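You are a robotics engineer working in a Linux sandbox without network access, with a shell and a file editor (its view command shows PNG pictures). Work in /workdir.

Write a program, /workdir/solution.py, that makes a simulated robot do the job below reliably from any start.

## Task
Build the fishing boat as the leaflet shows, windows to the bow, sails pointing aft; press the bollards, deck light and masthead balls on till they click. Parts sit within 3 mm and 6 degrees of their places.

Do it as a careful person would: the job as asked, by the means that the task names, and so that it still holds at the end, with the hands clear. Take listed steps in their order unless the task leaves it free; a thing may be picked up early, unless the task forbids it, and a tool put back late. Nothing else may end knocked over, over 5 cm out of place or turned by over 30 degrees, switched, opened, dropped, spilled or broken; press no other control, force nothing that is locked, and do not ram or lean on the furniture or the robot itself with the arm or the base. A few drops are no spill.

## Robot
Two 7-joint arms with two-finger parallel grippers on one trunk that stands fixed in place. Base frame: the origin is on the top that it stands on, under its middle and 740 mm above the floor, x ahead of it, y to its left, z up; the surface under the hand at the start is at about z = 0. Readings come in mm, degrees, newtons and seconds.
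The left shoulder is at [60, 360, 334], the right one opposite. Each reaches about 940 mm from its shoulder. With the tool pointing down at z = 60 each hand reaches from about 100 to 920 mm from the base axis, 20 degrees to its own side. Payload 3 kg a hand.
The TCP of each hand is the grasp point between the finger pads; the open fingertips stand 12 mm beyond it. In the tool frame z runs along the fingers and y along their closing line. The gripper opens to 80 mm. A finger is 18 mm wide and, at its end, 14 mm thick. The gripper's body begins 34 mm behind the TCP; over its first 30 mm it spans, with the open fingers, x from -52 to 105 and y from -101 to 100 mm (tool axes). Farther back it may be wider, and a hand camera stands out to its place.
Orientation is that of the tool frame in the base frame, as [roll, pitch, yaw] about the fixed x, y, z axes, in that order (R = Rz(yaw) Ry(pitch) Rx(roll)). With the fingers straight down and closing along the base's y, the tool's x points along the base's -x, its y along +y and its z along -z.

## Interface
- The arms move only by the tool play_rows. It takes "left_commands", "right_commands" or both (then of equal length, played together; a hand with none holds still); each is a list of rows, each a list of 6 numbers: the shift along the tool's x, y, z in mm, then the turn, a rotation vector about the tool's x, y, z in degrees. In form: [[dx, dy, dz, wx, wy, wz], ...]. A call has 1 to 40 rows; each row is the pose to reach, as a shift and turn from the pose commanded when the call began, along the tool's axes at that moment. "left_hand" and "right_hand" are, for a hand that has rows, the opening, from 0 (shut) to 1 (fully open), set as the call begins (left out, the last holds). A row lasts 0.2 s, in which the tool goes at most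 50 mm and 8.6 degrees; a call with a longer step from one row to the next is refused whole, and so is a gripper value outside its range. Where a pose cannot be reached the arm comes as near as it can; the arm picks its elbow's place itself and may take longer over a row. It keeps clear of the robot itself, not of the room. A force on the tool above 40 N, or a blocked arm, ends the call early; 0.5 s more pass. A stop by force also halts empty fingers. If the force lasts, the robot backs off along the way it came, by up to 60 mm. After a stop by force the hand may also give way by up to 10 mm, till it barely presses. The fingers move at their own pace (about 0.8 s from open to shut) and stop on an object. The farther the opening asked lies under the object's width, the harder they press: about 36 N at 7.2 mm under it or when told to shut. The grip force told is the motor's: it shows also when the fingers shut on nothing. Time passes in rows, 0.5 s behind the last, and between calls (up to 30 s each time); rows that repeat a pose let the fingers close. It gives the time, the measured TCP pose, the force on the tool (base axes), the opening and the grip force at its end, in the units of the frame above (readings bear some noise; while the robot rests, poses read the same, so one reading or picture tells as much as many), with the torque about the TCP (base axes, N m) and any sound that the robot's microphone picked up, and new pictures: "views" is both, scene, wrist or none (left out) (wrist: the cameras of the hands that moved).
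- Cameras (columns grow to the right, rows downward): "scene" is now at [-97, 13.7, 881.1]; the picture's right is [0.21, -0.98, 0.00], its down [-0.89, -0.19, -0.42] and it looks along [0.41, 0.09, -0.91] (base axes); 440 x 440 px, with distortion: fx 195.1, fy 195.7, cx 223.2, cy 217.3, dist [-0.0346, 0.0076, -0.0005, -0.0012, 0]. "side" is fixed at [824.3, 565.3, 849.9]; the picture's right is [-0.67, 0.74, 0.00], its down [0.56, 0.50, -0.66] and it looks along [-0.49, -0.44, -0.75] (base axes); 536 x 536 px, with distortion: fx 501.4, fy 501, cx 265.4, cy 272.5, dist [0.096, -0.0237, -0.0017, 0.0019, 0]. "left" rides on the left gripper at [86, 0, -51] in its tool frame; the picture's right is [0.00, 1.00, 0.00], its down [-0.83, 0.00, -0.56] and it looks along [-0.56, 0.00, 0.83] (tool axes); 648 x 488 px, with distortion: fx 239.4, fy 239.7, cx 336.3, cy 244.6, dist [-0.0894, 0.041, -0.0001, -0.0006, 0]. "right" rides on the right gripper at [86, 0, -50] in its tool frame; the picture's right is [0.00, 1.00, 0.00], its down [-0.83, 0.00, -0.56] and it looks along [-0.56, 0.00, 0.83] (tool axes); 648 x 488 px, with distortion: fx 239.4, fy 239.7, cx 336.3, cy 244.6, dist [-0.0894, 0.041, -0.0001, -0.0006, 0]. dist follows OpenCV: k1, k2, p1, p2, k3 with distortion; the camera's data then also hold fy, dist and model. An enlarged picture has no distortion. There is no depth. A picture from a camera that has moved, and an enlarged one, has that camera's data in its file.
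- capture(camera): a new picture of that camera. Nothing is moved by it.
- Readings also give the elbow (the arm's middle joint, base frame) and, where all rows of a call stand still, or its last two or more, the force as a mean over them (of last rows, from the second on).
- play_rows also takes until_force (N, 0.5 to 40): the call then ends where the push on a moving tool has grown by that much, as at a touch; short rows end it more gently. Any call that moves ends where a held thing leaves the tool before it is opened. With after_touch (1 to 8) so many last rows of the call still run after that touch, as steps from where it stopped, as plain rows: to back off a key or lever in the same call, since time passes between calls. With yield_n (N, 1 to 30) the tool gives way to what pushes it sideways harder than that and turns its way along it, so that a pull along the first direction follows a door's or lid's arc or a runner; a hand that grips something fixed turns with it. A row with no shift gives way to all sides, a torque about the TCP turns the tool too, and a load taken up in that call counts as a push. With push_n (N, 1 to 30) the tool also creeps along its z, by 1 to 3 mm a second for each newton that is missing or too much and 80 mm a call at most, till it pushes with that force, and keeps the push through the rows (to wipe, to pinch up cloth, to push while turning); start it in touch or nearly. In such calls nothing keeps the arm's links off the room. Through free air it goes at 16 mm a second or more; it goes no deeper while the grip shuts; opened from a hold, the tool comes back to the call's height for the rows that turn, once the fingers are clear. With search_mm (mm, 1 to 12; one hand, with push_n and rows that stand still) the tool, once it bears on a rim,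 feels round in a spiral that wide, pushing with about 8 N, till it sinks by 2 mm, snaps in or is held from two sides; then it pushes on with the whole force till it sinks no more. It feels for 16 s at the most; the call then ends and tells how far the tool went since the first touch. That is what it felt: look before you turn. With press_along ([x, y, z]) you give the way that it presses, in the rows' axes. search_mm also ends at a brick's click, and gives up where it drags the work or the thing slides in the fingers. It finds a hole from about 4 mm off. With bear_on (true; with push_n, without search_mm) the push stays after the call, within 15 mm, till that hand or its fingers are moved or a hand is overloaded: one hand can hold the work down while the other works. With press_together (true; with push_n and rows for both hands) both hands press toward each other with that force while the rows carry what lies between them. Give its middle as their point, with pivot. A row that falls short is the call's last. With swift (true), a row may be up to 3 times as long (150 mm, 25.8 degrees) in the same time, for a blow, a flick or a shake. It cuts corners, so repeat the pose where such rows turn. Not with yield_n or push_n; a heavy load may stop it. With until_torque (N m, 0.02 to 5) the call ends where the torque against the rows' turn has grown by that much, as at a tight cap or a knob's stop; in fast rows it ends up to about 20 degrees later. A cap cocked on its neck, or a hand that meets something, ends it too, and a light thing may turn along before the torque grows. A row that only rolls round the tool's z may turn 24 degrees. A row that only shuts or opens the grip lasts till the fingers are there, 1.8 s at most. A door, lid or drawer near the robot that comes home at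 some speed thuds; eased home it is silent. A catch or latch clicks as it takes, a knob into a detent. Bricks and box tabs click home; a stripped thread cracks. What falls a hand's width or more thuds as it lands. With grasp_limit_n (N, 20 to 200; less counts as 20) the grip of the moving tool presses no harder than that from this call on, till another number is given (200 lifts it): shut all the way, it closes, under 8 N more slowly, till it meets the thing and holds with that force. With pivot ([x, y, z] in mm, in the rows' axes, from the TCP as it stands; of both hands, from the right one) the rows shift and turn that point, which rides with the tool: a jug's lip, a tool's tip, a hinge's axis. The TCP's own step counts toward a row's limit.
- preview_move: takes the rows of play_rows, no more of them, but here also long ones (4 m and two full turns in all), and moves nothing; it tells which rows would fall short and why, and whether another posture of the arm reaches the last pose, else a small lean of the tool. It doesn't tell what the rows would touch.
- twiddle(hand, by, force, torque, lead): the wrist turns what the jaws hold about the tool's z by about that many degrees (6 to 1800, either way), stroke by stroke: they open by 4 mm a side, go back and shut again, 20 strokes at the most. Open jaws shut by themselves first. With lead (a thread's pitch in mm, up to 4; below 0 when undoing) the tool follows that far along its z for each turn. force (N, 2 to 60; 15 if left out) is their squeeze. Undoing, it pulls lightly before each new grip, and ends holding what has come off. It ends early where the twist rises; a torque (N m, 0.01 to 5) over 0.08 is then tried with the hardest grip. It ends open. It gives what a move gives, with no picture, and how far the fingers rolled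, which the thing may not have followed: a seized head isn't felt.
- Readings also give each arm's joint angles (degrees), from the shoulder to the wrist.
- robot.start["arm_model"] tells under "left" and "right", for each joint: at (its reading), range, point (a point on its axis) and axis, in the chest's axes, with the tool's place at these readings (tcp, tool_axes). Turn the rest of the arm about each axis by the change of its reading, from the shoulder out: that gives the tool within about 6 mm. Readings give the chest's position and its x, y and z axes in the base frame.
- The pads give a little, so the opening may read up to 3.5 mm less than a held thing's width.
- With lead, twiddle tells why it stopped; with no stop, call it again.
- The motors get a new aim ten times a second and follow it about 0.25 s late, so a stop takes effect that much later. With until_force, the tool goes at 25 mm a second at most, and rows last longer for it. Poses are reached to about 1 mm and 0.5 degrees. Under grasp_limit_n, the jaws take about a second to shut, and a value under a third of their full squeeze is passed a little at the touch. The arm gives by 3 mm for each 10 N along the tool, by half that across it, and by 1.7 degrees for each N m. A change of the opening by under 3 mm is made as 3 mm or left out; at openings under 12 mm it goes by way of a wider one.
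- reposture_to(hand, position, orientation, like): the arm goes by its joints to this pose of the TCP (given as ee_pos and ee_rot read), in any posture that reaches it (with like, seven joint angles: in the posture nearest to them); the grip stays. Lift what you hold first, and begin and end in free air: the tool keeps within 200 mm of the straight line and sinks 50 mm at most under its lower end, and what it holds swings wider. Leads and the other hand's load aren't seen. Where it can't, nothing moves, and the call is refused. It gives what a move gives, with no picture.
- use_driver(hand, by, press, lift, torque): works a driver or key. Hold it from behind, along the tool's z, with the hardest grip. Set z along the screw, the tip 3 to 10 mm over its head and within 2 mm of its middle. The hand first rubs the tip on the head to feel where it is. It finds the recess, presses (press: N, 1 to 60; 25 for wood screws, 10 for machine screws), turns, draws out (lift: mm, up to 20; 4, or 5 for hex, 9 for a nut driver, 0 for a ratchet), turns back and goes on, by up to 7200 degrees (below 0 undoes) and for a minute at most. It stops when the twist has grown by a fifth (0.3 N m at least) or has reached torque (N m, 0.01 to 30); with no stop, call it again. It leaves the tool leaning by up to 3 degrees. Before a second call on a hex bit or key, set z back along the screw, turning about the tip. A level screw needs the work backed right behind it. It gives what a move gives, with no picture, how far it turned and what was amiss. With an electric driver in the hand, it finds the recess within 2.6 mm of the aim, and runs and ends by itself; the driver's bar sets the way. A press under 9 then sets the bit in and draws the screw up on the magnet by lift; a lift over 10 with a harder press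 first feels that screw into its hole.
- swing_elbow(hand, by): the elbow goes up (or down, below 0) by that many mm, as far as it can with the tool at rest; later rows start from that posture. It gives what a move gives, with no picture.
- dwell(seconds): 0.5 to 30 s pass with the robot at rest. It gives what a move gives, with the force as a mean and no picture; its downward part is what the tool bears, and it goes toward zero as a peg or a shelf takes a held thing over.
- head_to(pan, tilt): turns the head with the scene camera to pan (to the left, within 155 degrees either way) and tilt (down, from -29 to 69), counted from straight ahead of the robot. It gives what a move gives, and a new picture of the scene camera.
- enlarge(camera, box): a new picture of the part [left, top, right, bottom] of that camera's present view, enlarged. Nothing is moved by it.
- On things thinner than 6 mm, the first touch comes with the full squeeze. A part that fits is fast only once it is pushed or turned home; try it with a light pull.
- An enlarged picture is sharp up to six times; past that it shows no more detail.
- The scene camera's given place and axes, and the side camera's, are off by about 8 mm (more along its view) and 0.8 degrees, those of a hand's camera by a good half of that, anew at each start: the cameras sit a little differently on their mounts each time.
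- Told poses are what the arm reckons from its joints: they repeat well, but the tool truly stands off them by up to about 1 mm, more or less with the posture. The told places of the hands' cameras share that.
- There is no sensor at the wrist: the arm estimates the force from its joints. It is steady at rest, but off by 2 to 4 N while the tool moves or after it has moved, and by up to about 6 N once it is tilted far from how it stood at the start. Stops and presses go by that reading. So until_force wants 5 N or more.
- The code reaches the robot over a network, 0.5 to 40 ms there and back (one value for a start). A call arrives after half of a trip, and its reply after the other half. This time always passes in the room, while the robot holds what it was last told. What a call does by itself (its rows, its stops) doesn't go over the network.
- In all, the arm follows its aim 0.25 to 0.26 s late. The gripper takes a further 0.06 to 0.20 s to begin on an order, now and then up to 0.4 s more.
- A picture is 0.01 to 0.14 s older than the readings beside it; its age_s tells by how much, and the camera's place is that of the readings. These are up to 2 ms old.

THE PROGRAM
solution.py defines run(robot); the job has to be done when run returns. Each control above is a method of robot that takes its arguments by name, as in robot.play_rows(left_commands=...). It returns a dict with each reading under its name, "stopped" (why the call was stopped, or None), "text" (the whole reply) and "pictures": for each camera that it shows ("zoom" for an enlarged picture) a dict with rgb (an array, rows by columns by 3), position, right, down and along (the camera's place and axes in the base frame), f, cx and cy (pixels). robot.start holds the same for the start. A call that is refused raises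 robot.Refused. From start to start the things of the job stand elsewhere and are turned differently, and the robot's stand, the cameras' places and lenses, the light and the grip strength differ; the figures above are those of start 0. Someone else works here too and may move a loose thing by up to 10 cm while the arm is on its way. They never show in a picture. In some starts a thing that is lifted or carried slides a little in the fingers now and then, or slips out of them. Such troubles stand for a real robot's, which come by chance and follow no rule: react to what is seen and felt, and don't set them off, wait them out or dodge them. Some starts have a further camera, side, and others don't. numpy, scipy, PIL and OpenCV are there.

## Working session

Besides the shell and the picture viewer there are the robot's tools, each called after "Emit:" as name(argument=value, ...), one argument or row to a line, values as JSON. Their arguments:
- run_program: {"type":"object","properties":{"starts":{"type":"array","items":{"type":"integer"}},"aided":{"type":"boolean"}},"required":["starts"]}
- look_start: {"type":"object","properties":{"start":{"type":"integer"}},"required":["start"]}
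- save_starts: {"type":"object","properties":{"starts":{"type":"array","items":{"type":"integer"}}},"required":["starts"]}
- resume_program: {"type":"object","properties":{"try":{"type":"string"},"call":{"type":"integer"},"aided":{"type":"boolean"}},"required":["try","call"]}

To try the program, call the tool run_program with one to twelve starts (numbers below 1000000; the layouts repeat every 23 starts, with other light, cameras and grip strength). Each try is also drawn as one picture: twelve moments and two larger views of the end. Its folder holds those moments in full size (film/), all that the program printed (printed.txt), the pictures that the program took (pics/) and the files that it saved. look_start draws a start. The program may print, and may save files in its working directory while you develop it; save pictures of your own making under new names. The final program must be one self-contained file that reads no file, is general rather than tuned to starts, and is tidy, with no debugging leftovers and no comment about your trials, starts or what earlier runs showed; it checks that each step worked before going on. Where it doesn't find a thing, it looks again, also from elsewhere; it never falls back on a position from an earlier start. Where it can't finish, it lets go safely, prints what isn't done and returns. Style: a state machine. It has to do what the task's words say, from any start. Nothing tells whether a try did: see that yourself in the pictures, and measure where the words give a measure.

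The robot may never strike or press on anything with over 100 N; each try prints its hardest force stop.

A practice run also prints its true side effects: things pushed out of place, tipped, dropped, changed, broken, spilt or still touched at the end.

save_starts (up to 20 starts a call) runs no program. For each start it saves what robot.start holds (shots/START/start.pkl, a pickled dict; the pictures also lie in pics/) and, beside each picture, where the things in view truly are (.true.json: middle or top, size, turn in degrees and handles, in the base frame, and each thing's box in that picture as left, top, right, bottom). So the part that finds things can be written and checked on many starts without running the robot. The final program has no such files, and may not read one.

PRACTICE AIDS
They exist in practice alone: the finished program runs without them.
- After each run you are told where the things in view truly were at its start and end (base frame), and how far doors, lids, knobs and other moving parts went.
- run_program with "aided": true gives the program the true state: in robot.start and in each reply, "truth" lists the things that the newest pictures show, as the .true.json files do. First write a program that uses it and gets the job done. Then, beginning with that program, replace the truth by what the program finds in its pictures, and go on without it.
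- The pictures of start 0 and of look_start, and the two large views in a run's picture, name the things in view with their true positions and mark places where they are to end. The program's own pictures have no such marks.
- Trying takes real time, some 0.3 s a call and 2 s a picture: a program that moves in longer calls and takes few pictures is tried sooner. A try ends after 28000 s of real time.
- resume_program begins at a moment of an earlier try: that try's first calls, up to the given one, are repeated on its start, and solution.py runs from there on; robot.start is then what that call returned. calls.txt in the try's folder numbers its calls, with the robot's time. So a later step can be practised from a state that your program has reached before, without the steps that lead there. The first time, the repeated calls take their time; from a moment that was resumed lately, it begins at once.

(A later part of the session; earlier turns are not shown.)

```bash
cd /workdir && cat src/j_builder.py
```

```text
# ---------------------------------------------------------------- the job

MID_LOOK = 35.0         # an empty hand takes a second look this high over its grip
LAST_LOOK = 3.0         # a held part gets a last look this high over its peg
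TRIAL_PRESS, GENTLE_PRESS, FIRM_PRESS = 9.0, 15.0, 29.0     # N: on a rim, against rubbing, and to make a part click
# Where to feel for a peg, from its measured place: along the camera's view, where that is least sure, and across.
FEELERS = ((0, 0), (1.7, 0), (-1.7, 0), (0, 1.7), (0, -1.7), (3.4, 0), (-3.4, 0), (0, 0))
TOLERANCES = (2.5, 3.5, 5.0)    # how proud (mm), how turned and how tipped (degrees) a fitted part may look
ATTEMPTS = 40           # how often one step may look round, plan or recover


class State(enum.Enum):
    LOOK_ROUND = enum.auto()
    CALIBRATE = enum.auto()
    SEARCH = enum.auto()
    SURVEY = enum.auto()
    MAKE_ROOM = enum.auto()
    PLAN = enum.auto()
    APPROACH = enum.auto()
    TAKE = enum.auto()
    CARRY = enum.auto()
    SET_ASIDE = enum.auto()
    SIGHT = enum.auto()
    AIM = enum.auto()
    SET_ON = enum.auto()
    PRESS = enum.auto()
    LIFT_OFF = enum.auto()
    LET_GO = enum.auto()
    PUSH_HOME = enum.auto()
    CHECK = enum.auto()
    RECOVER = enum.auto()
    PUT_DOWN = enum.auto()
    GIVE_UP = enum.auto()
    FINISH = enum.auto()
    DONE = enum.auto()


class Builder:
    """The state machine. Each state is a method that returns the next state."""

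    def __init__(self, robot):
        self.world = World(robot.start)
        self.hands = {arm: Hand(robot, self.world, arm) for arm in self.world.arms}
        self.planner = Planner(self.world)
        self.scout = Scout(robot, self.world)
        self.scout.measure_table(self.scout.head_view(robot.start["pictures"]["scene"]), 250)
        self.uncalibrated = list(self.hands.values())
        self.todo = list(STEPS)
        self.put_off = set()        # the steps that there is no way to do till something else has been cleared away
        self.cramped = None         # the parts to be set aside ahead of their turn, with the tries left for each
        self.berth = None           # where the hull goes to make room for one of them; it is moved only once
        self.attempts = Counter()   # at each step, since the last one was done
        self.rounds = 0             # how often the head has looked round
        self.feelers = []           # the offsets that are left to try for its peg
        self.setbacks = 0           # how often the held part's way had to be planned anew
        self.rejected = False       # the step's part is on the boat, but has to be taken and set on again
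        self.pushes = 0             # how often the fingertips have pressed on it
        self.felt = False           # they have felt how high it stands
        self.trouble = None         # the latest thing that went wrong
        self.hints = []             # where lost parts may well be: (point, how far round it)
        self.overview = None        # the head's picture of the table
        self.unconfirmed = []       # the things that a hand's camera is still to look at
        self.part = None            # the part in work
        self.transfer = None        # the plan for it
        self.hand = self.uncalibrated[0]        # the hand that carries it out
        self.views = []             # close views of the part before it is gripped
        self.seat = None            # where the part is to end, as last measured

    def run(self, state=State.LOOK_ROUND):
        while state is not State.DONE:
            self.planner.picks_left = MOST_PICKS if state is State.PLAN else np.inf
            if state in (State.LOOK_ROUND, State.PLAN, State.RECOVER):
                self.attempts[self.step] += 1
                state = state if self.attempts[self.step] <= ATTEMPTS else State.GIVE_UP
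            try:
                state = getattr(self, state.name.lower())()
            except Exception as trouble:        # whatever it is, the hands have to get clear
                self.trouble, state = trouble, State.RECOVER

    @property
    def step(self):
        """The leaflet's next step, passing over those that are put off and those that build on them."""
        free = (step for k, step in enumerate(self.todo) if step not in self.put_off
                and all(math.dist(step.seat[:2], under.seat[:2]) > 25 for under in self.todo[:k]))
        return next(free, self.todo[0])

    @property
    def target(self):
        return self.transfer.place.pose @ inverse(self.transfer.hold["grip"])

    def can_rest(self, hand, rest):
        return hand.stands_at(rest) or self.world.arm_room(hand.arm, rest, hand.arm.spheres, [hand.load])[0] > -LEEWAY

    def park(self, hand, rests=None):
        for rest in self.planner.rests(hand.arm) if rests is None else rests:
            if self.can_rest(hand, rest):
                return hand.travel(rest)
        raise Blocked(f"no place to park the {hand.name} arm")

    def go(self, reach, idle):
        """Parks the other arm and travels to the reach, which is not tried again if that fails."""
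        hand, other = self.hands[reach.arm], self.hands[self.world.other(reach.arm)]
        try:
            if not self.can_rest(other, idle):
                self.park(hand)
            self.park(other, [idle])
            hand.travel(reach.posture)
        except Blocked:
            self.world.refused[reach.arm].append(reach.posture)
            raise
        return hand

    def go_best(self, find_reach, hands=None):
        """Sends the hand with the cheapest reach there; returns that hand, or None if neither has a reach."""
        options = []
        for hand in hands or [hand for hand in self.hands.values() if not hand.load]:
            for idle in self.planner.idles(hand.arm):
                reach = find_reach(hand.arm, idle)
                if reach:
                    options.append((reach.cost + self.planner.parking(hand.arm, idle), reach, idle))
                    break
        return self.go(*min(options, key=lambda option: option[0])[1:]) if options else None

    def go_and_look(self, point, distance, hands=None, **how):
        return self.go_best(lambda arm, idle: self.planner.viewpoint(arm, point, distance, idle=idle, **how), hands)

    def look_round(self):
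        """With the arms out of the way, in another place each time, the head finds the hull, rack and leaflet."""
        self.rounds += 1
        for hand in self.hands.values():
            self.park(hand, np.roll(self.planner.rests(hand.arm), 3 - 3 * self.rounds, 0))
        self.overview = self.scout.head_zoom()
        if not self.scout.find_furniture(self.overview):
            raise Trouble("the hull, the rack or the leaflet is not to be seen")
        self.scout.measure_table(self.overview, 250)
        self.world.unknown = min(self.world.unknown, 110.0)
        self.unconfirmed = [self.world.rack]
        return State.CALIBRATE if self.uncalibrated else State.SEARCH

    def calibrate(self):
        """One hand learns how its camera sits, from three views of the hull."""
        hand, hull = self.uncalibrated[0], self.world.hull.pose
        middle = carry(hull, DECK * UP)
        hull_views, finger_views = [], []
        for side in ((-1, 0), (0.4, -hand.arm.side), (0.4, hand.arm.side)):
            if self.go_and_look(middle, 240, [hand], slants=(20, 10), side=side, skip=[self.world.hull]):
                hull_views.append(self.scout.wide(hand))
                finger_views.append(hand.look(hand.pose[:3, 3], 62))
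        hull = calibrate(hand, hull, hull_views, finger_views) if len(hull_views) > 1 else None
        if hull is None:
            raise Trouble(f"the {hand.name} camera's pictures of the hull don't agree")
        if len(self.uncalibrated) == len(self.hands):
            self.scout.realign(self.overview, hull)
        self.uncalibrated.remove(hand)
        self.scout.scan(hand)
        if self.uncalibrated:
            return State.CALIBRATE
        self.scout.note_bare(self.overview)
        return State.SEARCH

    def next_target(self):
        """The point of the table where a missing part is likeliest to be."""
        spots = [(point, 25.0) for point, radius in self.scout.spots(self.overview) if radius < 65 and not self.hints]
        target = self.scout.next_target([*self.hints, *spots, (self.world.hull.pose[:3, 3], 300.0)])
        if target is None:
            self.scout.start_over()
            self.scout.tumbled |= {part.kind for part in self.world.parts.values() if part.pose is None}
            self.attempts[self.step] += ATTEMPTS // 4
            raise Trouble("a part is nowhere to be seen")
        return target

    def search(self):
        """Looks at one more piece of the table, till the rack has been seen from near by and every part is found."""
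        if self.world.complete and not self.unconfirmed:
            if self.world.unknown:
                self.scout.map_clutter()
            self.hints = []
            return State.SURVEY if self.cramped is None else State.PLAN
        hand = self.go_and_look(self.unconfirmed.pop().pose[:3, 3] if self.unconfirmed else self.next_target(), 350)
        if hand and not self.scout.scan(hand):
            return State.LOOK_ROUND
        return State.SEARCH

    def miss(self, part, point, reach):
        """Notes that a part has to be looked for round a point."""
        part.local = part.parent = None
        self.rejected, self.pushes, self.felt = False, 0, False
        self.scout.lost |= {step for step in self.todo if self.world.parts[step] is part}
        self.hints.append((point, reach))
        self.scout.start_over()
        return State.SEARCH

    def survey(self):
        """Finds the parts that the growing boat would box in, and whether the hull shuts one of them in already."""
        planner, parts, bare = self.planner, self.world.parts, self.scout.cells[self.scout.bare]
        steps = [step for step in self.todo if planner.boxed_in(self.todo, step, bare)]
        self.cramped = {parts[step]: 4 for step in steps}
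        for step in steps if self.berth is None else ():
            if planner.stuck(self.todo, step, bare):
                self.berth = planner.better_berth(self.todo, parts[step], bare)
                return State.PLAN if self.berth is None else State.MAKE_ROOM
        return State.PLAN

    def make_room(self):
        """Slides the hull a little over the table, holding it by the rim of its hold."""
        hull, berth = self.world.hull, self.berth
        planned, self.cramped, self.berth = hull.pose, None, None
        hand = self.go_best(self.planner.rim_grip)
        if hand:
            hand.release(RIM_OPENING)
            if not self.scout.scan(hand):
                return State.LOOK_ROUND
            hand.dive()
            if not hand.glide(hull.pose @ inverse(planned) @ raised(hand.pose, -APPROACH), 5, until_force=10):
                raise Blocked("the fingers didn't get round the rim of the hold")
            hand.play(STANDSTILL, 0)
            grip = inverse(hull.pose) @ hand.pose
            hand.glide(berth @ grip, 2, until_force=20)
            moved = hand.pose @ inverse(grip)
            hull.put(frame(moved[:3, 3] * [1, 1, 0], yaw_of(moved)))
            hull.evidence, self.unconfirmed = 0.0, [hull]
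            hand.release(RIM_OPENING)
            hand.withdraw()
        self.berth = berth
        return State.SEARCH

    def next_transfer(self):
        """What brings the job on: saving a part from being boxed in, the step itself, or making the step possible."""
        planner, parts, bare = self.planner, self.world.parts, self.scout.cells[self.scout.bare]
        for step in self.todo[1:]:
            transfer = self.cramped.get(parts[step]) and planner.staging(self.todo, step, bare)
            if transfer:
                self.cramped[parts[step]] -= 1
                return transfer
        part = parts[self.step]
        neighbours = [step for step in self.todo if parts[step].parent is None and parts[step] is not part
                      and gap(parts[step].pose, part.pose) < 150]
        clearings = filter(None, (planner.staging(self.todo, step, bare, twice=False) for step in neighbours))
        return (planner.fitting(self.step) or (part.parent is None and planner.staging(self.todo, self.step, bare))
                or min(clearings, key=lambda way: way.cost + gap(way.part.pose, part.pose) / 4, default=None))

    def plan(self):
        if self.hand.load:
            self.transfer.place = None
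            self.setbacks += 1
            return State.CARRY
        if not self.world.complete:
            return State.SEARCH
        self.part = self.world.parts[self.step]
        if self.part.parent is self.world.hull and not self.rejected:
            return State.CHECK
        self.transfer = self.next_transfer()
        if not self.transfer:
            step = self.step
            if not any(self.world.refused.values()):
                self.put_off.add(step)
            self.world.forget_refusals()
            self.unconfirmed = [self.world.parts[step]]
            self.attempts[step] += ATTEMPTS // 5
            raise Trouble(f"no way to bring the {step.name} to its place")
        self.part, self.hand = self.transfer.part, self.hands[self.transfer.pick.arm]
        return State.APPROACH

    def approach(self):
        """Goes to where the part is expected, and makes sure that it still lies there."""
        hand, part, transfer, hold = self.hand, self.part, self.transfer, self.transfer.hold
        planned = transfer.pick.pose @ inverse(hold["stance"])
        self.go(transfer.pick, transfer.idle)
        hand.release(hold["opening"])
        if not self.scout.scan(hand):
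            return State.LOOK_ROUND
        if part.pose is not None and gap(part.pose, planned) > 15:
            return State.SEARCH
        view = part.pose is not None and self.scout.find_again(hand, part)
        if not view:
            return self.miss(part, planned[:3, 3], 100.0)
        found = aligned(part.kind, part.pose, planned)
        room = self.planner.hand_room((found @ hold["stance"])[None], APPROACH, hold["opening"], [part],
                                      lean=hold["lean"])[0]
        if gap(found, planned) > 6 or angle(found, planned) > 8 or room <= -LEEWAY:
            return State.SEARCH
        part.put(found, part.parent)
        self.views = [view]
        return State.TAKE

    def take(self):
        """Comes down round the part in two stages, measuring it at each, then grips and lifts it."""
        hand, part, hold = self.hand, self.part, self.transfer.hold
        pose, parent, top = part.pose, part.parent, hand.pose[2, 3]
        hand.dive(hold["lean"])
        for height, pace in ((MID_LOOK, 12), (0.0, 5)):
            if not hand.glide(raised(pose @ hold["stance"], height, hold["lean"]), pace, until_force=10):
                self.world.refused[hand.arm].append(self.transfer.pick.posture)
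                raise Blocked("the fingers didn't get round the part")
            self.views.append(self.scout.close_view(hand, part))
            pose = self.scout.triangulate(self.views, part, pose)
            if pose is None:
                raise Trouble("the part is not where it was")
        if not hand.grasp(part, pose, hold):
            hand.release(hold["opening"])
            self.world.refused[hand.arm].append(self.transfer.pick.posture)
            raise Trouble("the grip missed the part")
        if not hand.withdraw(**({"until_force": 14} if parent else {})) and parent:
            hand.way_out = top
            hand.glide(pose @ hand.grip, 5, until_force=10)
            hand.let_go(hold["opening"], pose, parent)
            if part.kind.clicks:        # it is fast after all
                return self.tick_off()
            raise Blocked("the part didn't come free")
        self.setbacks = 0
        return State.CARRY

    def replan_place(self, choices):
        """Finds a new way to put the part down as it sits in the fingers, or else lets the table undo its sag."""
        hand, transfer = self.hand, self.transfer
        idles = [transfer.idle, *self.planner.idles(hand.arm)]
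        for grip, targets in [*((hand.grip, targets) for targets in choices), (hand.first_grip, self.free_spots())]:
            transfer.hold["grip"] = grip
            for drop, idle in itertools.product((0, 2, 4), idles):
                place = self.planner.placing(hand.arm, self.part, transfer.hold, targets.raised(drop), idle)
                if place:
                    hand.grip, transfer.targets, transfer.place, transfer.idle = grip, targets.raised(drop), place, idle
                    return
        self.world.forget_refusals()
        raise Blocked("no way to put the part down")

    def free_spots(self):
        return self.planner.free_spots(self.part, self.scout.cells[self.scout.bare])

    def carry(self):
        """Brings the held part over its target, and looks how it sits in the fingers.

        A part that has twice failed to go on is rather set aside, to be gripped anew.
        """
        transfer = self.transfer
        if transfer.place is None:
            seats, spots = self.planner.seats(self.step), self.free_spots()
            anew = self.setbacks > 1 and not self.step.racked
            self.replan_place([spots] if transfer.targets.aside else [spots, seats] if anew else [seats, spots])
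        self.go(transfer.place, transfer.idle)
        if transfer.targets.aside and self.setbacks:
            return State.SET_ASIDE
        self.scout.measure_grip(self.hand)
        if self.has_slid():
            return State.PLAN
        self.feelers = list(FEELERS)
        return State.SET_ASIDE if transfer.targets.aside else State.SIGHT

    def has_slid(self):
        """Whether the part sits so differently in the fingers that the plan no longer holds."""
        transfer, grip, index = self.transfer, self.hand.grip, self.transfer.place.index
        room = self.planner.hand_room((self.target @ grip)[None], transfer.targets.heights[index],
                                      transfer.hold["width"] + RELEASE_PLAY, [self.part])[0]
        return room <= -LEEWAY or gap(transfer.hold["grip"], grip) > 6 or angle(transfer.hold["grip"], grip) > 7

    def set_aside(self):
        """Lowers the part on to the table, to take it anew from there."""
        hand, part, transfer = self.hand, self.part, self.transfer
        hand.dive()
        hand.glide(shifted(self.target, 7 * UP) @ hand.grip, 5, until_force=8)
        hand.glide(shifted(self.target, -1 * UP) @ hand.grip, 1.5, until_force=6)
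        if gap(part.pose, self.target) > 6:
            if self.setbacks:
                return State.PUT_DOWN
            raise Trouble("something lies where the part was to be set down")
        hand.let_go(transfer.hold["width"] + RELEASE_PLAY, transfer.targets.rests[transfer.place.index])
        if lean_of(part.pose) > 45:
            self.scout.tumbled.add(part.kind)
        self.cramped.pop(part, None)
        return State.PLAN

    def sight(self):
        """Measures the seat from above. The hand draws back from a masthead, which the held part would hide."""
        hand = self.hand
        if self.step.on in (FORE_MAST, AFT_MAST):
            hand.glide(shifted(hand.pose, 25 * np.cross(hand.pose[:3, 1], UP)), 10, until_force=10)
        wide = self.scout.wide(hand)
        if self.scout.track(wide, self.world.hull) is False:
            return State.LOOK_ROUND
        self.seat = self.scout.measure_seat(hand, self.step, wide)
        if self.step.kind.swivels:
            self.seat = self.seat @ frame(yaw=50 * round(yaw_of(inverse(self.seat) @ self.target) / 50))
        hand.dive()
        return State.AIM

    def seated_tool(self, height):
        """The tool's pose with the held part that high over its seat."""
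        return aligned(self.part.kind, self.seat, self.part.pose) @ frame(height * UP) @ self.hand.grip

    def height(self):
        """How high the held part is over its seat."""
        return (inverse(self.seat) @ self.part.pose)[2, 3]

    def last_height(self):
        """How high over its seat the held part is to be let go."""
        return max(self.target[2, 3] - self.seat[2, 3], 0) + 0.6

    def aim(self):
        """Brings the held part close over its peg, looking again at how it sits in the fingers."""
        hand, across = self.hand, self.hand.pose[:3, 1]
        feeler = np.dot(self.feelers.pop(0), [np.cross(across, UP), across])
        for _ in range(3):
            if not hand.glide(shifted(self.seated_tool(self.step.slide + LAST_LOOK), feeler), 8, until_force=14):
                self.world.refused[hand.arm].append(self.transfer.place.posture)
                raise Blocked(f"something is in the way over the {self.step.name}'s place")
            self.scout.measure_grip(hand)
            if self.has_slid():
                hand.withdraw()
                return State.PLAN
            aimed = shifted(self.seated_tool(self.height()), feeler)
            if gap(hand.pose, aimed) < 0.7 and angle(hand.pose, aimed) < 1.5:
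                break
        hand.tare()
        return State.PRESS if self.step.kind.clicks else State.SET_ON

    def sink(self, height, pace):
        """Goes down along the peg till the held part is that high over its seat, or meets something."""
        self.hand.glide(shifted(self.hand.pose, (height - self.height()) * self.seat[:3, 2]), pace, until_force=7)

    def bear_down(self, force, travel):
        """Presses on the held part, and looks whether it has given way in the fingers instead."""
        self.hand.press(force, travel)
        if not self.hand.clicked:
            self.scout.measure_grip(self.hand, pressed=True)

    def lower(self, height, pace):
        """Brings the held part down to that height, pressing gently where it rubs; tells whether it got there."""
        for _ in range(4):
            self.sink(height, pace)
            stop = self.height()
            if stop > height + 1:
                self.bear_down(GENTLE_PRESS, min(stop - height, 5))
            if self.height() < height + 1 or self.height() > stop - 3:
                break
        return self.height() < height + 2.5

    def set_on(self):
        """Slides the part down its peg, slowly at first."""
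        end = self.last_height()
        if self.lower(max(self.step.slide - 4.5, end), 1.5) and (self.lower(end, 2.5) or self.height() < end + 10):
            return State.LET_GO
        return State.LIFT_OFF

    def press(self):
        """Presses the held part on: lightly till it is past the rim of its peg, and only then firmly."""
        self.sink(self.last_height() + 1, 1.5)
        for force, depth in ((TRIAL_PRESS if self.feelers else FIRM_PRESS, 2.5), (FIRM_PRESS, 4)):
            self.bear_down(force, self.height() + 0.6)
            if self.hand.clicked:
                break
            if self.height() > self.step.slide - depth:
                return State.LIFT_OFF
        return State.LET_GO

    def lift_off(self):
        """The part has met the rim of its peg: lifts it, to try a little to the side."""
        self.hand.withdraw()
        if not self.feelers:
            raise Trouble(f"the {self.step.name} doesn't go on")
        return State.SIGHT

    def let_go(self):
        seat = aligned(self.part.kind, self.seat, self.world.hull.pose)
        self.rejected, self.pushes, self.felt = False, 0, False
        self.hand.let_go(self.transfer.hold["width"] + RELEASE_PLAY, seat, self.world.hull)
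        return State.CHECK

    def push_home(self):
        """Presses the part on with the shut fingertips, which also feel how high it stands."""
        part = self.part
        self.pushes += 1
        hand = self.go_best(lambda arm, idle: self.planner.prod(arm, part, idle))
        if hand:
            self.hand = hand
            hand.release(0)
            self.scout.track(self.scout.wide(hand), self.world.hull)
            hand.dive()
            hand.clicked = False
            top, tip = part.shape.high * UP, FINGERTIP * UP
            hand.grope(shifted(hand.pose, carry(part.pose, top + 5 * UP) - carry(hand.pose, tip)), 5, 8)
            hand.tare()
            hand.press(FIRM_PRESS if part.kind.clicks else GENTLE_PRESS, 12 + max(self.faults()[0], 0))
            if part.kind.clicks:
                part.put(shifted(part.pose, (carry(hand.pose, tip) - carry(part.pose, top)) * UP), self.world.hull)
                self.felt = True
            hand.withdraw()
        return State.CHECK

    def faults(self):
        """How far the step's part stands proud of its seat, and by how much it is turned and tipped."""
        local, period = self.part.local, self.part.kind.period
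        return np.array([local[2, 3] - self.step.seat[2], period and abs(wrap(yaw_of(local), period)), lean_of(local)])

    def look_from_abeam(self, part, distance):
        """Takes a free hand to see a part on the boat from the side, a sail from half aft; the view, or None."""
        hull = self.world.hull.pose
        side = hull[:2, 1] * np.sign(part.local[1, 3].round(-1) or -hull[:2, 1] @ hull[:2, 3])
        side = side - part.kind.swivels * part.pose[:2, 0]
        hand = self.go_and_look(carry(part.pose, part.shape.middle), distance, slants=(40, 30, 50, 20), side=side,
                                skip=[part])
        if hand:
            self.scout.track(self.scout.wide(hand), self.world.hull)
            return self.scout.close_view(hand, part, 14)
        return None

    def inspect(self):
        """Measures the part on the boat, from a second side if one picture leaves doubt; tells whether it is there."""
        step, part, kind = self.step, self.part, self.step.kind
        views = [self.scout.close_view(self.hand, part, 14)]
        if not kind.swivels:
            sighting = self.scout.measure_fitted(views, step, self.world.seat(step))
            plain = sighting.credible and (not kind.tokens or facing(views, kind, part.pose) > 0.3)
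            if (kind.clicks and sighting.cover > 0.4) or (plain and (self.faults() <= TOLERANCES).all()):
                return True
        view = self.look_from_abeam(part, 200)
        sighting = self.scout.measure_fitted([*views, view] if view else views, step, self.world.seat(step))
        return sighting.cover > 0.25 and (kind.clicks or sighting.share > 0.3)

    def check(self):
        """A part is in place once it has clicked, or is seen or felt there. Else it is pressed, retaken or sought."""
        step, part = self.step, self.part
        if not (step.kind.clicks and self.hand.clicked):
            if not (self.faults()[0] > -3.5 if self.felt else self.inspect()):
                return self.miss(part, part.pose[:3, 3], 150.0)
            proud, turned, tipped = self.faults() > TOLERANCES
            if self.pushes < 2 and (proud or tipped or step.kind.clicks):
                return State.PUSH_HOME
            if turned or tipped or step.kind.clicks or self.faults()[0] > 5:
                self.rejected = True
                return State.PLAN
        return self.tick_off()

    def tick_off(self):
        self.part.local = frame(self.step.seat, yaw_of(self.part.local))
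        self.todo.remove(self.step)
        self.attempts, self.put_off, self.rejected, self.hand.clicked = Counter(), set(), False, False
        self.world.forget_refusals()
        return State.PLAN if self.todo else State.FINISH

    def recover(self):
        """Gets the hands into free air, notes a part that has slipped, and picks the job up from what is known."""
        hand = self.hand
        if isinstance(self.trouble, Slipped) and hand.load:
            self.scout.tumbled.add(self.part.kind)
            if hand.still_holds():
                return State.PUT_DOWN
            hand.load = None
            self.miss(self.part, hand.pose[:3, 3], 80.0)
        for hand in self.hands.values():
            hand.withdraw()
        return State.LOOK_ROUND if self.uncalibrated else State.SEARCH

    def put_down(self):
        """Lowers the held part till it touches, however it hangs: over a free spot, unless it is low down already."""
        hand, part = self.hand, self.part
        if hand.way_out == -np.inf:
            with contextlib.suppress(Blocked):
                self.replan_place([self.free_spots()])
                self.go(self.transfer.place, self.transfer.idle)
            hand.dive()
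        hand.grope(shifted(hand.pose, -hand.pose[2, 3] * UP), 3, 8)
        hand.let_go(self.transfer.hold["width"] + PICK_PLAY, part.pose)
        self.scout.tumbled.add(part.kind)
        return self.miss(part, hand.pose[:3, 3], 80.0)

    def give_up(self):
        """Puts down what is held, and tells what is not done."""
            self.recover()
            if self.hand.load:
                self.put_down()
        print(f"Not done: {', '.join(step.name for step in self.todo)} ({self.trouble}).")
        return State.FINISH

    def finish(self):
        for hand in self.hands.values():
                self.park(hand)
        return State.DONE


def run(robot):
    Builder(robot).run()
```

```bash
cd /workdir && cat > dev/g1.py <<'E'
# crops round a base-frame point from a run's raw pictures: g1.py DIR x y z radius from to [maxn] [kind]
import sys,glob,json,os,numpy as np,cv2
sys.path.insert(0,'/workdir'); from solution import View
d=glob.glob('/workdir/runs/%03d_start%s'%(int(sys.argv[1].split('_')[0]),sys.argv[1].split('_')[1]))[0]
p=np.array(sys.argv[2:5],float); R=float(sys.argv[5]); a,b=map(int,sys.argv[6:8]); N=int(sys.argv[8]) if len(sys.argv)>8 else 24
kind=sys.argv[9] if len(sys.argv)>9 else ''
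ims=[]
for j in sorted(glob.glob(d+'/pics/*.json')):
    n=int(os.path.basename(j).split('_')[0])
    if not a<=n<=b or 'true' in j or (kind=='zoom')!=('zoom' in j) and kind: continue
    pic=json.load(open(j)); pic['rgb']=cv2.imread(j[:-5]+'.png'); v=View(pic)
    if not v.frames(p[None],10)[0]: continue
    c=v.project(p); r=R*v.focal[0]/((p-v.eye)@v.pose[:3,2]); s=100/r
    im=cv2.warpAffine(pic['rgb'],np.array([[s,0,100-s*c[0]],[0,s,100-s*c[1]]]),(200,200),flags=cv2.INTER_CUBIC)
    cv2.putText(im,os.path.basename(j)[:-5],(3,12),0,.4,(255,255,0),1); cv2.putText(im,str(v.eye.round().astype(int)),(3,195),0,.4,(255,255,0),1); ims.append(im)
print(len(ims)); ims=ims[:N]
while len(ims)%6: ims.append(0*ims[0])
cv2.imwrite('/workdir/v/%s.png'%os.environ.get('O','a'),np.vstack([np.hstack(ims[i:i+6]) for i in range(0,len(ims),6)]))
E
python3 dev/g1.py 45_1012 314 -101 11 50 66 200 30; O=b python3 dev/g1.py 45_1015 288 99 104 45 250 420 18 zoom;  O=c python3 dev/g1.py 45_1015 456 -49 16 45 0 420 12 zoom
```

```text
36
14
11
```

View /workdir/v/a.png

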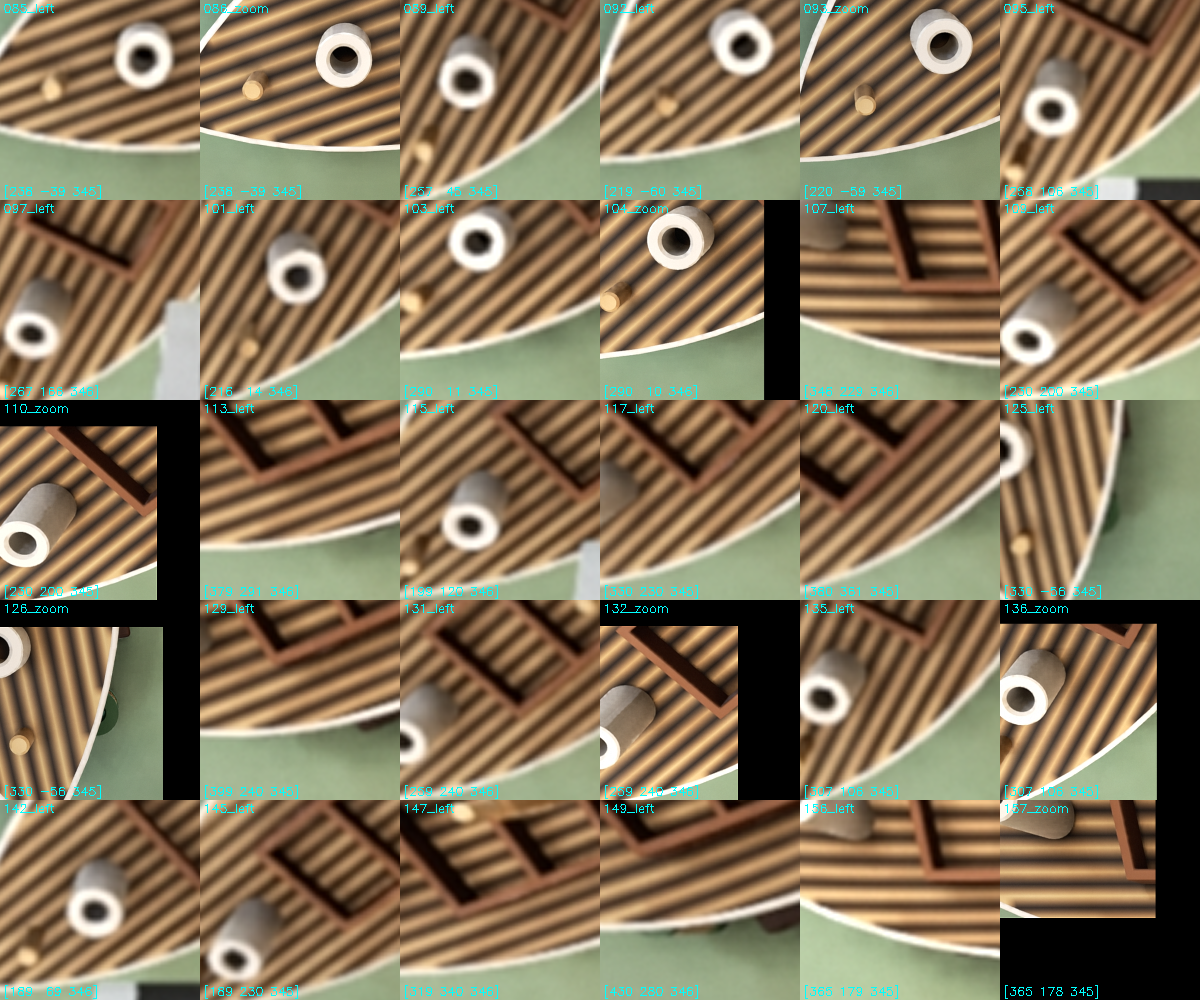

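View /workdir/v/b.png

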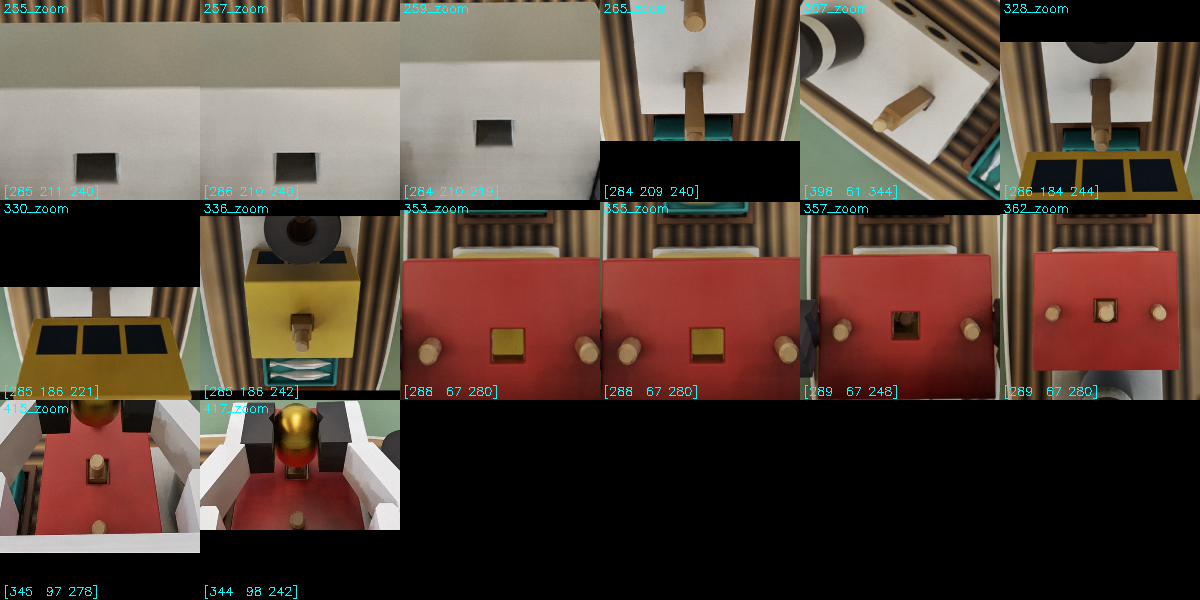

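View /workdir/v/c.png

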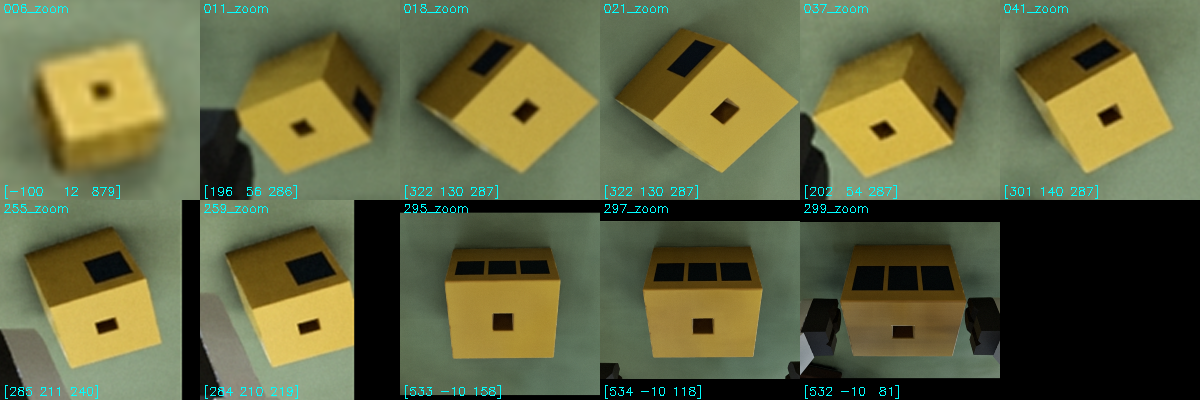

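```bash
cd /workdir && python3 - <<'E'
import sys,json,cv2,numpy as np,itertools
from solution import *
d='runs/045_start1015/pics/'
def V(n):
    pic=json.load(open(d+n+'.json')); pic['rgb']=cv2.imread(d+n+'.png')[...,::-1]; return View(pic)
import glob,os
print([os.path.basename(f) for f in sorted(glob.glob(d+'29*.png')+glob.glob(d+'33*.png'))])
for wide,n,pose in (('294','295_zoom',frame([456,-49,0],26)),('294','297_zoom',frame([456,-49,0],26)),('294','299_zoom',frame([456,-49,0],26)),('294','336_zoom',frame([288,99,88],91))):
    w=V([os.path.basename(f)[:-4] for f in sorted(glob.glob(d+'29*.png')) if 'zoom' not in f][0])
    some=grid(np.arange(350,500,10.),np.arange(-150,50,10.),[0.]); some=some[w.frames(some)]
    g=np.median(w.sample(w.rgb,some),0)
    v=V(n).balance(w.balance(g).green)
    pose=search(v,WHEELHOUSE.shape,[pose],grid(span(12,.5),span(12,.5),[0.])); pose,sh=refine([v],WHEELHOUSE.shape,pose,(3,3,3,1,1,2))
    pts=carry(pose,np.array([[20,y,20] for y in (-13.6,0,13.6)]+[[20,0,7]],float))
    print(n,g,round(sh,2),v.sample(v._hsv,pts).round(2).tolist(),v.sample(v.rgb,pts).tolist(),round(facing([v],WHEELHOUSE,pose),2))
E
```

```text
['291_zoom.png', '294_right.png', '295_zoom.png', '297_zoom.png', '299_zoom.png', '330_zoom.png', '336_zoom.png']
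295_zoom [ 94. 113.  85.] 0.79 [[183.74000549316406, 0.5099999904632568, 0.05000000074505806], [183.74000549316406, 0.5099999904632568, 0.03999999910593033], [168.67999267578125, 0.4300000071525574, 0.03999999910593033], [40.4900016784668, 0.8299999833106995, 0.3100000023841858]] [[5, 10, 10], [4, 8, 7], [5, 9, 8], [66, 49, 11]] 1.05
297_zoom [ 94. 113.  85.] 0.78 [[192.9600067138672, 0.6000000238418579, 0.05000000074505806], [184.0, 0.5, 0.03999999910593033], [183.50999450683594, 0.5699999928474426, 0.029999999329447746], [40.4900016784668, 0.8899999856948853, 0.3100000023841858]] [[5, 10, 11], [3, 7, 8], [3, 7, 7], [63, 46, 8]] 1.47
299_zoom [ 94. 113.  85.] 0.35 [[183.24000549316406, 0.3700000047683716, 0.03999999910593033], [202.17999267578125, 0.5, 0.029999999329447746], [182.4199981689453, 0.5, 0.029999999329447746], [39.4900016784668, 0.8899999856948853, 0.3199999928474426]] [[6, 9, 9], [2, 4, 6], [3, 6, 6], [56, 41, 6]] 1.93
336_zoom [ 94. 113.  85.] 0.41 [[35.70000076293945, 0.5799999833106995, 0.3400000035762787], [35.349998474121094, 0.5600000023841858, 0.25999999046325684], [35.66999816894531, 0.5400000214576721, 0.3199999928474426], [8.539999961853027, 0.07999999821186066, 0.17000000178813934]] [[86, 67, 37], [66, 51, 28], [82, 64, 38], [44, 41, 40]] -1.14
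```

```bash
cd /workdir && python3 - <<'E'
import glob,os,cv2,json,numpy as np
d='runs/045_start1015/pics/'
ims=[]
for f in sorted(glob.glob(d+'3[0-3]*.png')):
    im=cv2.imread(f); s=240/max(im.shape[:2]); im=cv2.resize(im,None,fx=s,fy=s,interpolation=cv2.INTER_AREA); c=np.zeros((190,240,3),np.uint8); c[:min(190,im.shape[0]),:im.shape[1]]=im[:190]
    cv2.putText(c,os.path.basename(f)[:-4]+str(np.round(json.load(open(f[:-3]+'json'))['position']).astype(int)),(3,12),0,.4,(255,255,0),1); ims.append(c)
while len(ims)%5: ims.append(0*ims[0])
cv2.imwrite('v/a.png',np.vstack([np.hstack(ims[i:i+5]) for i in range(0,len(ims),5)]))
E
sed -n 1,66p src/d_kit.py; sed -n 110,256p src/c_vision.py
```

```text
# ---------------------------------------------------------------- the kit, and the leaflet's steps
# A part's own axes: z up from its underside, x towards the bow once it is fitted.

DECK = 62.0
DECK_WIDTHS = [(-180.8, 41.2), (-160, 44.9), (-140, 48.05), (-120, 50.55), (-100, 52.65), (-80, 54.3), (-60, 55.4),
               (-40, 56.1), (-20, 56.45), (0, 56.5), (20, 56.2), (40, 55.2), (60, 53.35), (80, 50.3), (100, 45.5),
               (120, 38.75), (140, 29.8), (160, 18.1), (170, 11.2), (182.6, 1.5)]
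DECK_EDGE = np.array(DECK_WIDTHS + [(x, -y) for x, y in DECK_WIDTHS[::-1]])
RAIL_EDGE = DECK_EDGE * [1.009, 1.0] + np.sign(DECK_EDGE) * [0.0, 1.8]
WINCH_PEG, FORE_SOCKET, HOLD = 140.6, 102.6, 31.6                           # places along the hull
SQUARE_POST, ROUND_POST, AFT_SOCKET, STERN_PEGS = -43, -90, -135.6, -164.6
RACK_TOP = 12.0
# The turns in which a part can rest on a table.
STANDS, UPENDED, LIES, ON_STERN = (0, 0, 0), (180, 0, 0), (0, 90, 0), (0, -90, 0)
ON_PORT, ON_STARBOARD, ON_LEECH, ON_DOME, ON_PEGS = (-90, 0, 0), (90, 0, 0), (0, -119, 0), (0, 157, 0), (0, 162, 0)
BOX_WAYS, DOME_WAYS = (STANDS, LIES, UPENDED, ON_PORT), (STANDS, LIES, UPENDED, ON_DOME)


def peg(radius, bottom, top, x=0.0, y=0.0):
    return lathe([(radius, bottom), (radius, top - 0.9), (radius - 0.9, top)], x, y)


def hull_shape():
    solids = [lathe([(10.5, DECK), (10.5, 85)], FORE_SOCKET), lathe([(10.5, DECK), (10.5, 97)], AFT_SOCKET),
              peg(4, DECK, 80, WINCH_PEG), peg(4, DECK, 120, ROUND_POST), block(8, 8, DECK, 126, SQUARE_POST),
              peg(2.95, 126, 136, SQUARE_POST), peg(3, DECK, 71, STERN_PEGS, 26), peg(3, DECK, 71, STERN_PEGS, -26),
              block(79.6, 54, DECK, 69.5, HOLD)]
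    marks = [circle(5.4, 85, FORE_SOCKET), circle(5.4, 97, AFT_SOCKET), prism(DECK_EDGE, 0, DECK)[1],
             prism(RAIL_EDGE, 0, DECK)[1], *(rectangle(34.4, 46.5, 69.5, HOLD + x) for x in (19, -19))]
    return Shape(solids, marks, [prism(RAIL_EDGE, 0, DECK), block(230, 110, 0, 10)])


def rack_shape():
    sockets = [lathe([(11, RACK_TOP), (11, 37)], x, 35) for x in (75, -75)]
    pegs = [lathe([(4.5, RACK_TOP), (4.5, 62)], x, -35) for x in (75, -40)]
    return Shape([block(210, 119.4, 0, RACK_TOP - 0.6), *sockets], plain=pegs, step=2)


def wheelhouse_shape():
    sides = [rectangle(15.6, 13, y, 9, 20)[:, [0, 2, 1]] for y in (23, -23)]
    front = [rectangle(11.5, 13, 20, y, 20)[:, [2, 0, 1]] for y in (-13.6, 0, 13.6)]
    return Shape([block(40, 46, 0, 32)], [rectangle(8.9, 8.9, 32), *sides, *front])


def rigged_mast_shape(bottom, top):
    """A mast's head over the sleeve of a sail, which reaches from `bottom` to `top`."""
    return Shape([lathe([(8, bottom), (8, top)]), peg(5, top, 130), peg(2.9, 130, 139.6)], [circle(6.3, top)], step=0.5)


@dataclass
class Side:
    """Where the pads can bear on a part."""

    axes: np.ndarray        # y runs across the part
    width: float
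    length: float           # along x; 0 if it is round
    heights: tuple          # the range along z in which the pads find a hold
    holds: tuple            # the heights at which to grip it, the best first
    bite: float = 4.5       # how much of that range the pads have to cover
    swing: float = 0.0      # how far they turn a sail by its cloth as they shut
    dip: float = 0.0        # how far they first feel on downwards, to rest on that cloth


@dataclass(eq=False)
class Kind:
            gx, gy = (cv2.Sobel(tones, cv2.CV_32F, *d, scale=blur / 8) for d in ((1, 0), (0, 1)))
            self._tensors[blur] = np.dstack([(gx * gx).sum(2), (gx * gy).sum(2), (gy * gy).sum(2)])
        t = cv2.remap(self._tensors[blur], pixels.astype(np.float32), None, cv2.INTER_LINEAR)
        nx, ny = normals[:, :1], normals[:, 1:]
        across = t[..., 0] * nx * nx + 2 * t[..., 1] * nx * ny + t[..., 2] * ny * ny
        return np.sqrt(np.maximum(across - 2 * (t[..., 0] + t[..., 2] - across), 0))


class Sight:
    """The visible edge points of a shape in one view. `relative` is the shape's pose in the camera's axes."""

    def __init__(self, view, shape, relative, limit=1200):
        eye = inverse(relative)[:3, 3]
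        chosen = shape.outline(eye)
        seen = carry(relative, shape.points[chosen])
        chosen = chosen[(seen[:, 2] > 20) & view.within(view.pixels(seen), 4)]
        chosen = chosen[::1 + len(chosen) // limit]
        chosen = chosen[~shape.hides(eye, shape.points[chosen])]
        placed = carry(view.pose @ relative, shape.points[chosen])
        self.view = view
        self.chosen = chosen[~screened(view.eye, placed, view.robot + view.screens, 0.4)]
        self.points = shape.points[self.chosen]
        self.pixels = self.at(relative)
        along = unit(view.pixels(carry(relative, self.points + 0.1 * shape.tangents[self.chosen])) - self.pixels)
        self.normals = along[:, ::-1] * [1, -1]

    def at(self, relative):
        return self.view.pixels(carry(relative, self.points))

    def edges(self, width):
        """For each point: how far along its normal the best edge lies, and how clear that edge is (0 to 1)."""
        offsets = span(width + 1, 0.5)
        probes = self.pixels[:, None] + offsets[:, None] * self.normals[:, None]
        strength = self.view.contrast(probes, self.normals, 1.0)
        left, mid, right = strength[:, :-2], strength[:, 1:-1], strength[:, 2:]
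        clear = mid ** 2 / (mid ** 2 + FAINT_EDGE ** 2) * ((mid > left) & (mid >= right))
        best = np.argmax(clear * np.sqrt(np.sqrt(mid)) * np.exp(-(offsets[1:-1] / width) ** 2), 1)
        left, mid, right, clear = (a[np.arange(len(best)), best] for a in (left, mid, right, clear))
        between = np.clip(0.25 * (left - right) / np.minimum(left - 2 * mid + right, -1e-9), -0.5, 0.5)
        return offsets[1:-1][best] + between, clear


def edge_count(view, shape, pose):
    """How many edge points the picture would show of a shape in that pose."""
    return len(Sight(view, shape, inverse(view.pose) @ pose).points)


def sweep(view, shape, colours, poses, reach, allowed=None):
    """Slides each pose over the table to where its silhouette has the colours and its surroundings have not.

    allowed(points) tells which points count. Returns (score, pose) for each, the best first; 1 is a perfect match.
    """
    cell = min(shape.radius / 22, (shape.high - shape.low).min() / 6)
    middle = carry(poses[0], shape.middle)

    def cast(points):
        """Along the rays to the level of the middle, in cells from it."""
        rays = points.reshape(-1, 3) - view.eye
        return (view.eye + rays * (middle[2] - view.eye[2]) / np.minimum(rays[:, 2:], -1) - middle)[:, :2] / cell

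    half = min(int(max(np.abs(cast(carry(pose, shape.corners))).max() for pose in poses)) + 6, 120)
    far = math.ceil(reach / cell)
    steps = span(half + far, 1) * cell
    points = middle + grid(steps, steps, [0.0])
    coloured = view.sample(view.mask(*colours), points) & (allowed(points) if allowed else True)
    coloured[coloured] = view.shows(points[coloured], view.screens)
    image = coloured.reshape(len(steps), -1)
    found = []
    for pose in poses:
        inside = np.zeros((2 * half + 1, 2 * half + 1), np.uint8)
        for rings in shape.solids:
            corners = np.round(8 * (cast(carry(pose, rings))[:, ::-1] + half)).astype(np.int32)
            cv2.fillConvexPoly(inside, cv2.convexHull(corners), 1, shift=3)
        around = cv2.dilate(inside, cv2.getStructuringElement(cv2.MORPH_ELLIPSE, (9, 9))) - inside
        template = inside / max(inside.sum(), 1) - around / max(around.sum(), 1)
        scores = cv2.matchTemplate(image.astype(np.float32), template.astype(np.float32), cv2.TM_CCORR)
        best = np.array(np.unravel_index(scores.argmax(), scores.shape))
        found.append((float(scores.max()), shifted(pose, [*((best - far) * cell), 0])))
    return sorted(found, key=lambda match: -match[0])


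def nearness(shifts, rate):
    """Odds for a search that fall with the length of each shift."""
    return 1 / (1 + rate * np.linalg.norm(shifts, axis=1))


def search(view, shape, poses, shifts, odds=1.0):
    """The pose, out of `poses` each moved by each of `shifts`, whose edges match the picture best.

    odds: by how much to weigh the match of each pose (rows) and shift (columns).
    """
    scores, to_camera = np.zeros((len(poses), len(shifts))), inverse(view.pose)
    for k, pose in enumerate(poses):
        sight = Sight(view, shape, to_camera @ pose, 400)
        points = carry(to_camera @ pose, sight.points)[:, None]
        for some in np.array_split(np.arange(len(shifts)), 1 + len(shifts) // 600) if len(points) >= 10 else ():
            strength = view.contrast(view.pixels(points + shifts[some] @ to_camera[:3, :3].T), sight.normals, 2.0)
            scores[k, some] = (strength / (strength + 3 * FAINT_EDGE)).sum(0) / (len(points) + 10)
    best, shift = np.unravel_index(np.argmax((scores + 1e-6) * odds), scores.shape)
    return shifted(poses[best], shifts[shift]) if scores.any() else poses[len(poses) // 2]


def fit(pairs, relatives, spread, widths=(8, 5, 3, 2, 2), start=None):
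    """Adjusts parameters until shapes lie on the pictures' edges.

    pairs: (view, shape); relatives(x): each shape's pose in its camera's axes; spread: how far from zero each
    parameter is expected. Returns the parameters and the share of edge points that were found in place.
    """
    spread = np.asarray(spread, float)
    x = np.zeros(len(spread)) if start is None else np.array(start, float)
    share = 0.0
    for width in widths:
        sights = [Sight(view, shape, relative) for (view, shape), relative in zip(pairs, relatives(x))]
        used = [k for k, sight in enumerate(sights) if len(sight.points)]
        if sum(len(sight.points) for sight in sights) < 12:
            return x, 0.0
        offset, clear = (np.concatenate(c) for c in zip(*(sights[k].edges(width) for k in used)))

        def moved(y):
            poses = relatives(y)
            return np.concatenate([np.sum((sights[k].at(poses[k]) - sights[k].pixels) * sights[k].normals, 1)
                                   for k in used])

        slope = np.stack([moved(x + step) / 0.01 for step in 0.01 * np.eye(len(x))], 1)
        change = np.zeros(len(x))
        for _ in range(5):
            miss = offset - slope @ change
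            weight = 0.05 * clear / (1 + (miss / (0.4 * width)) ** 2) ** 2
            change = np.linalg.solve((slope.T * weight) @ slope + np.diag(spread ** -2),
                                     (slope.T * weight) @ offset - x / spread ** 2)
        x = x + change
        share = float(np.mean((np.abs(offset - slope @ change) < 1.3) * clear))
    return x, share


def refine(views, shape, pose, spread, widths=(8, 5, 3, 2, 2), about=(0, 0, 0)):
    """Fits a shape's pose to the views; spread: shift along, and turn about, the base axes at `about`."""
    pivot = frame(carry(pose, about))

    def moved(x):
        return pivot @ nudge(x) @ inverse(pivot) @ pose

    x, share = fit([(view, shape) for view in views],
                   lambda y: [inverse(view.pose) @ moved(y) for view in views],
                   np.maximum(spread, 1e-3), widths)
    return moved(x), share
```

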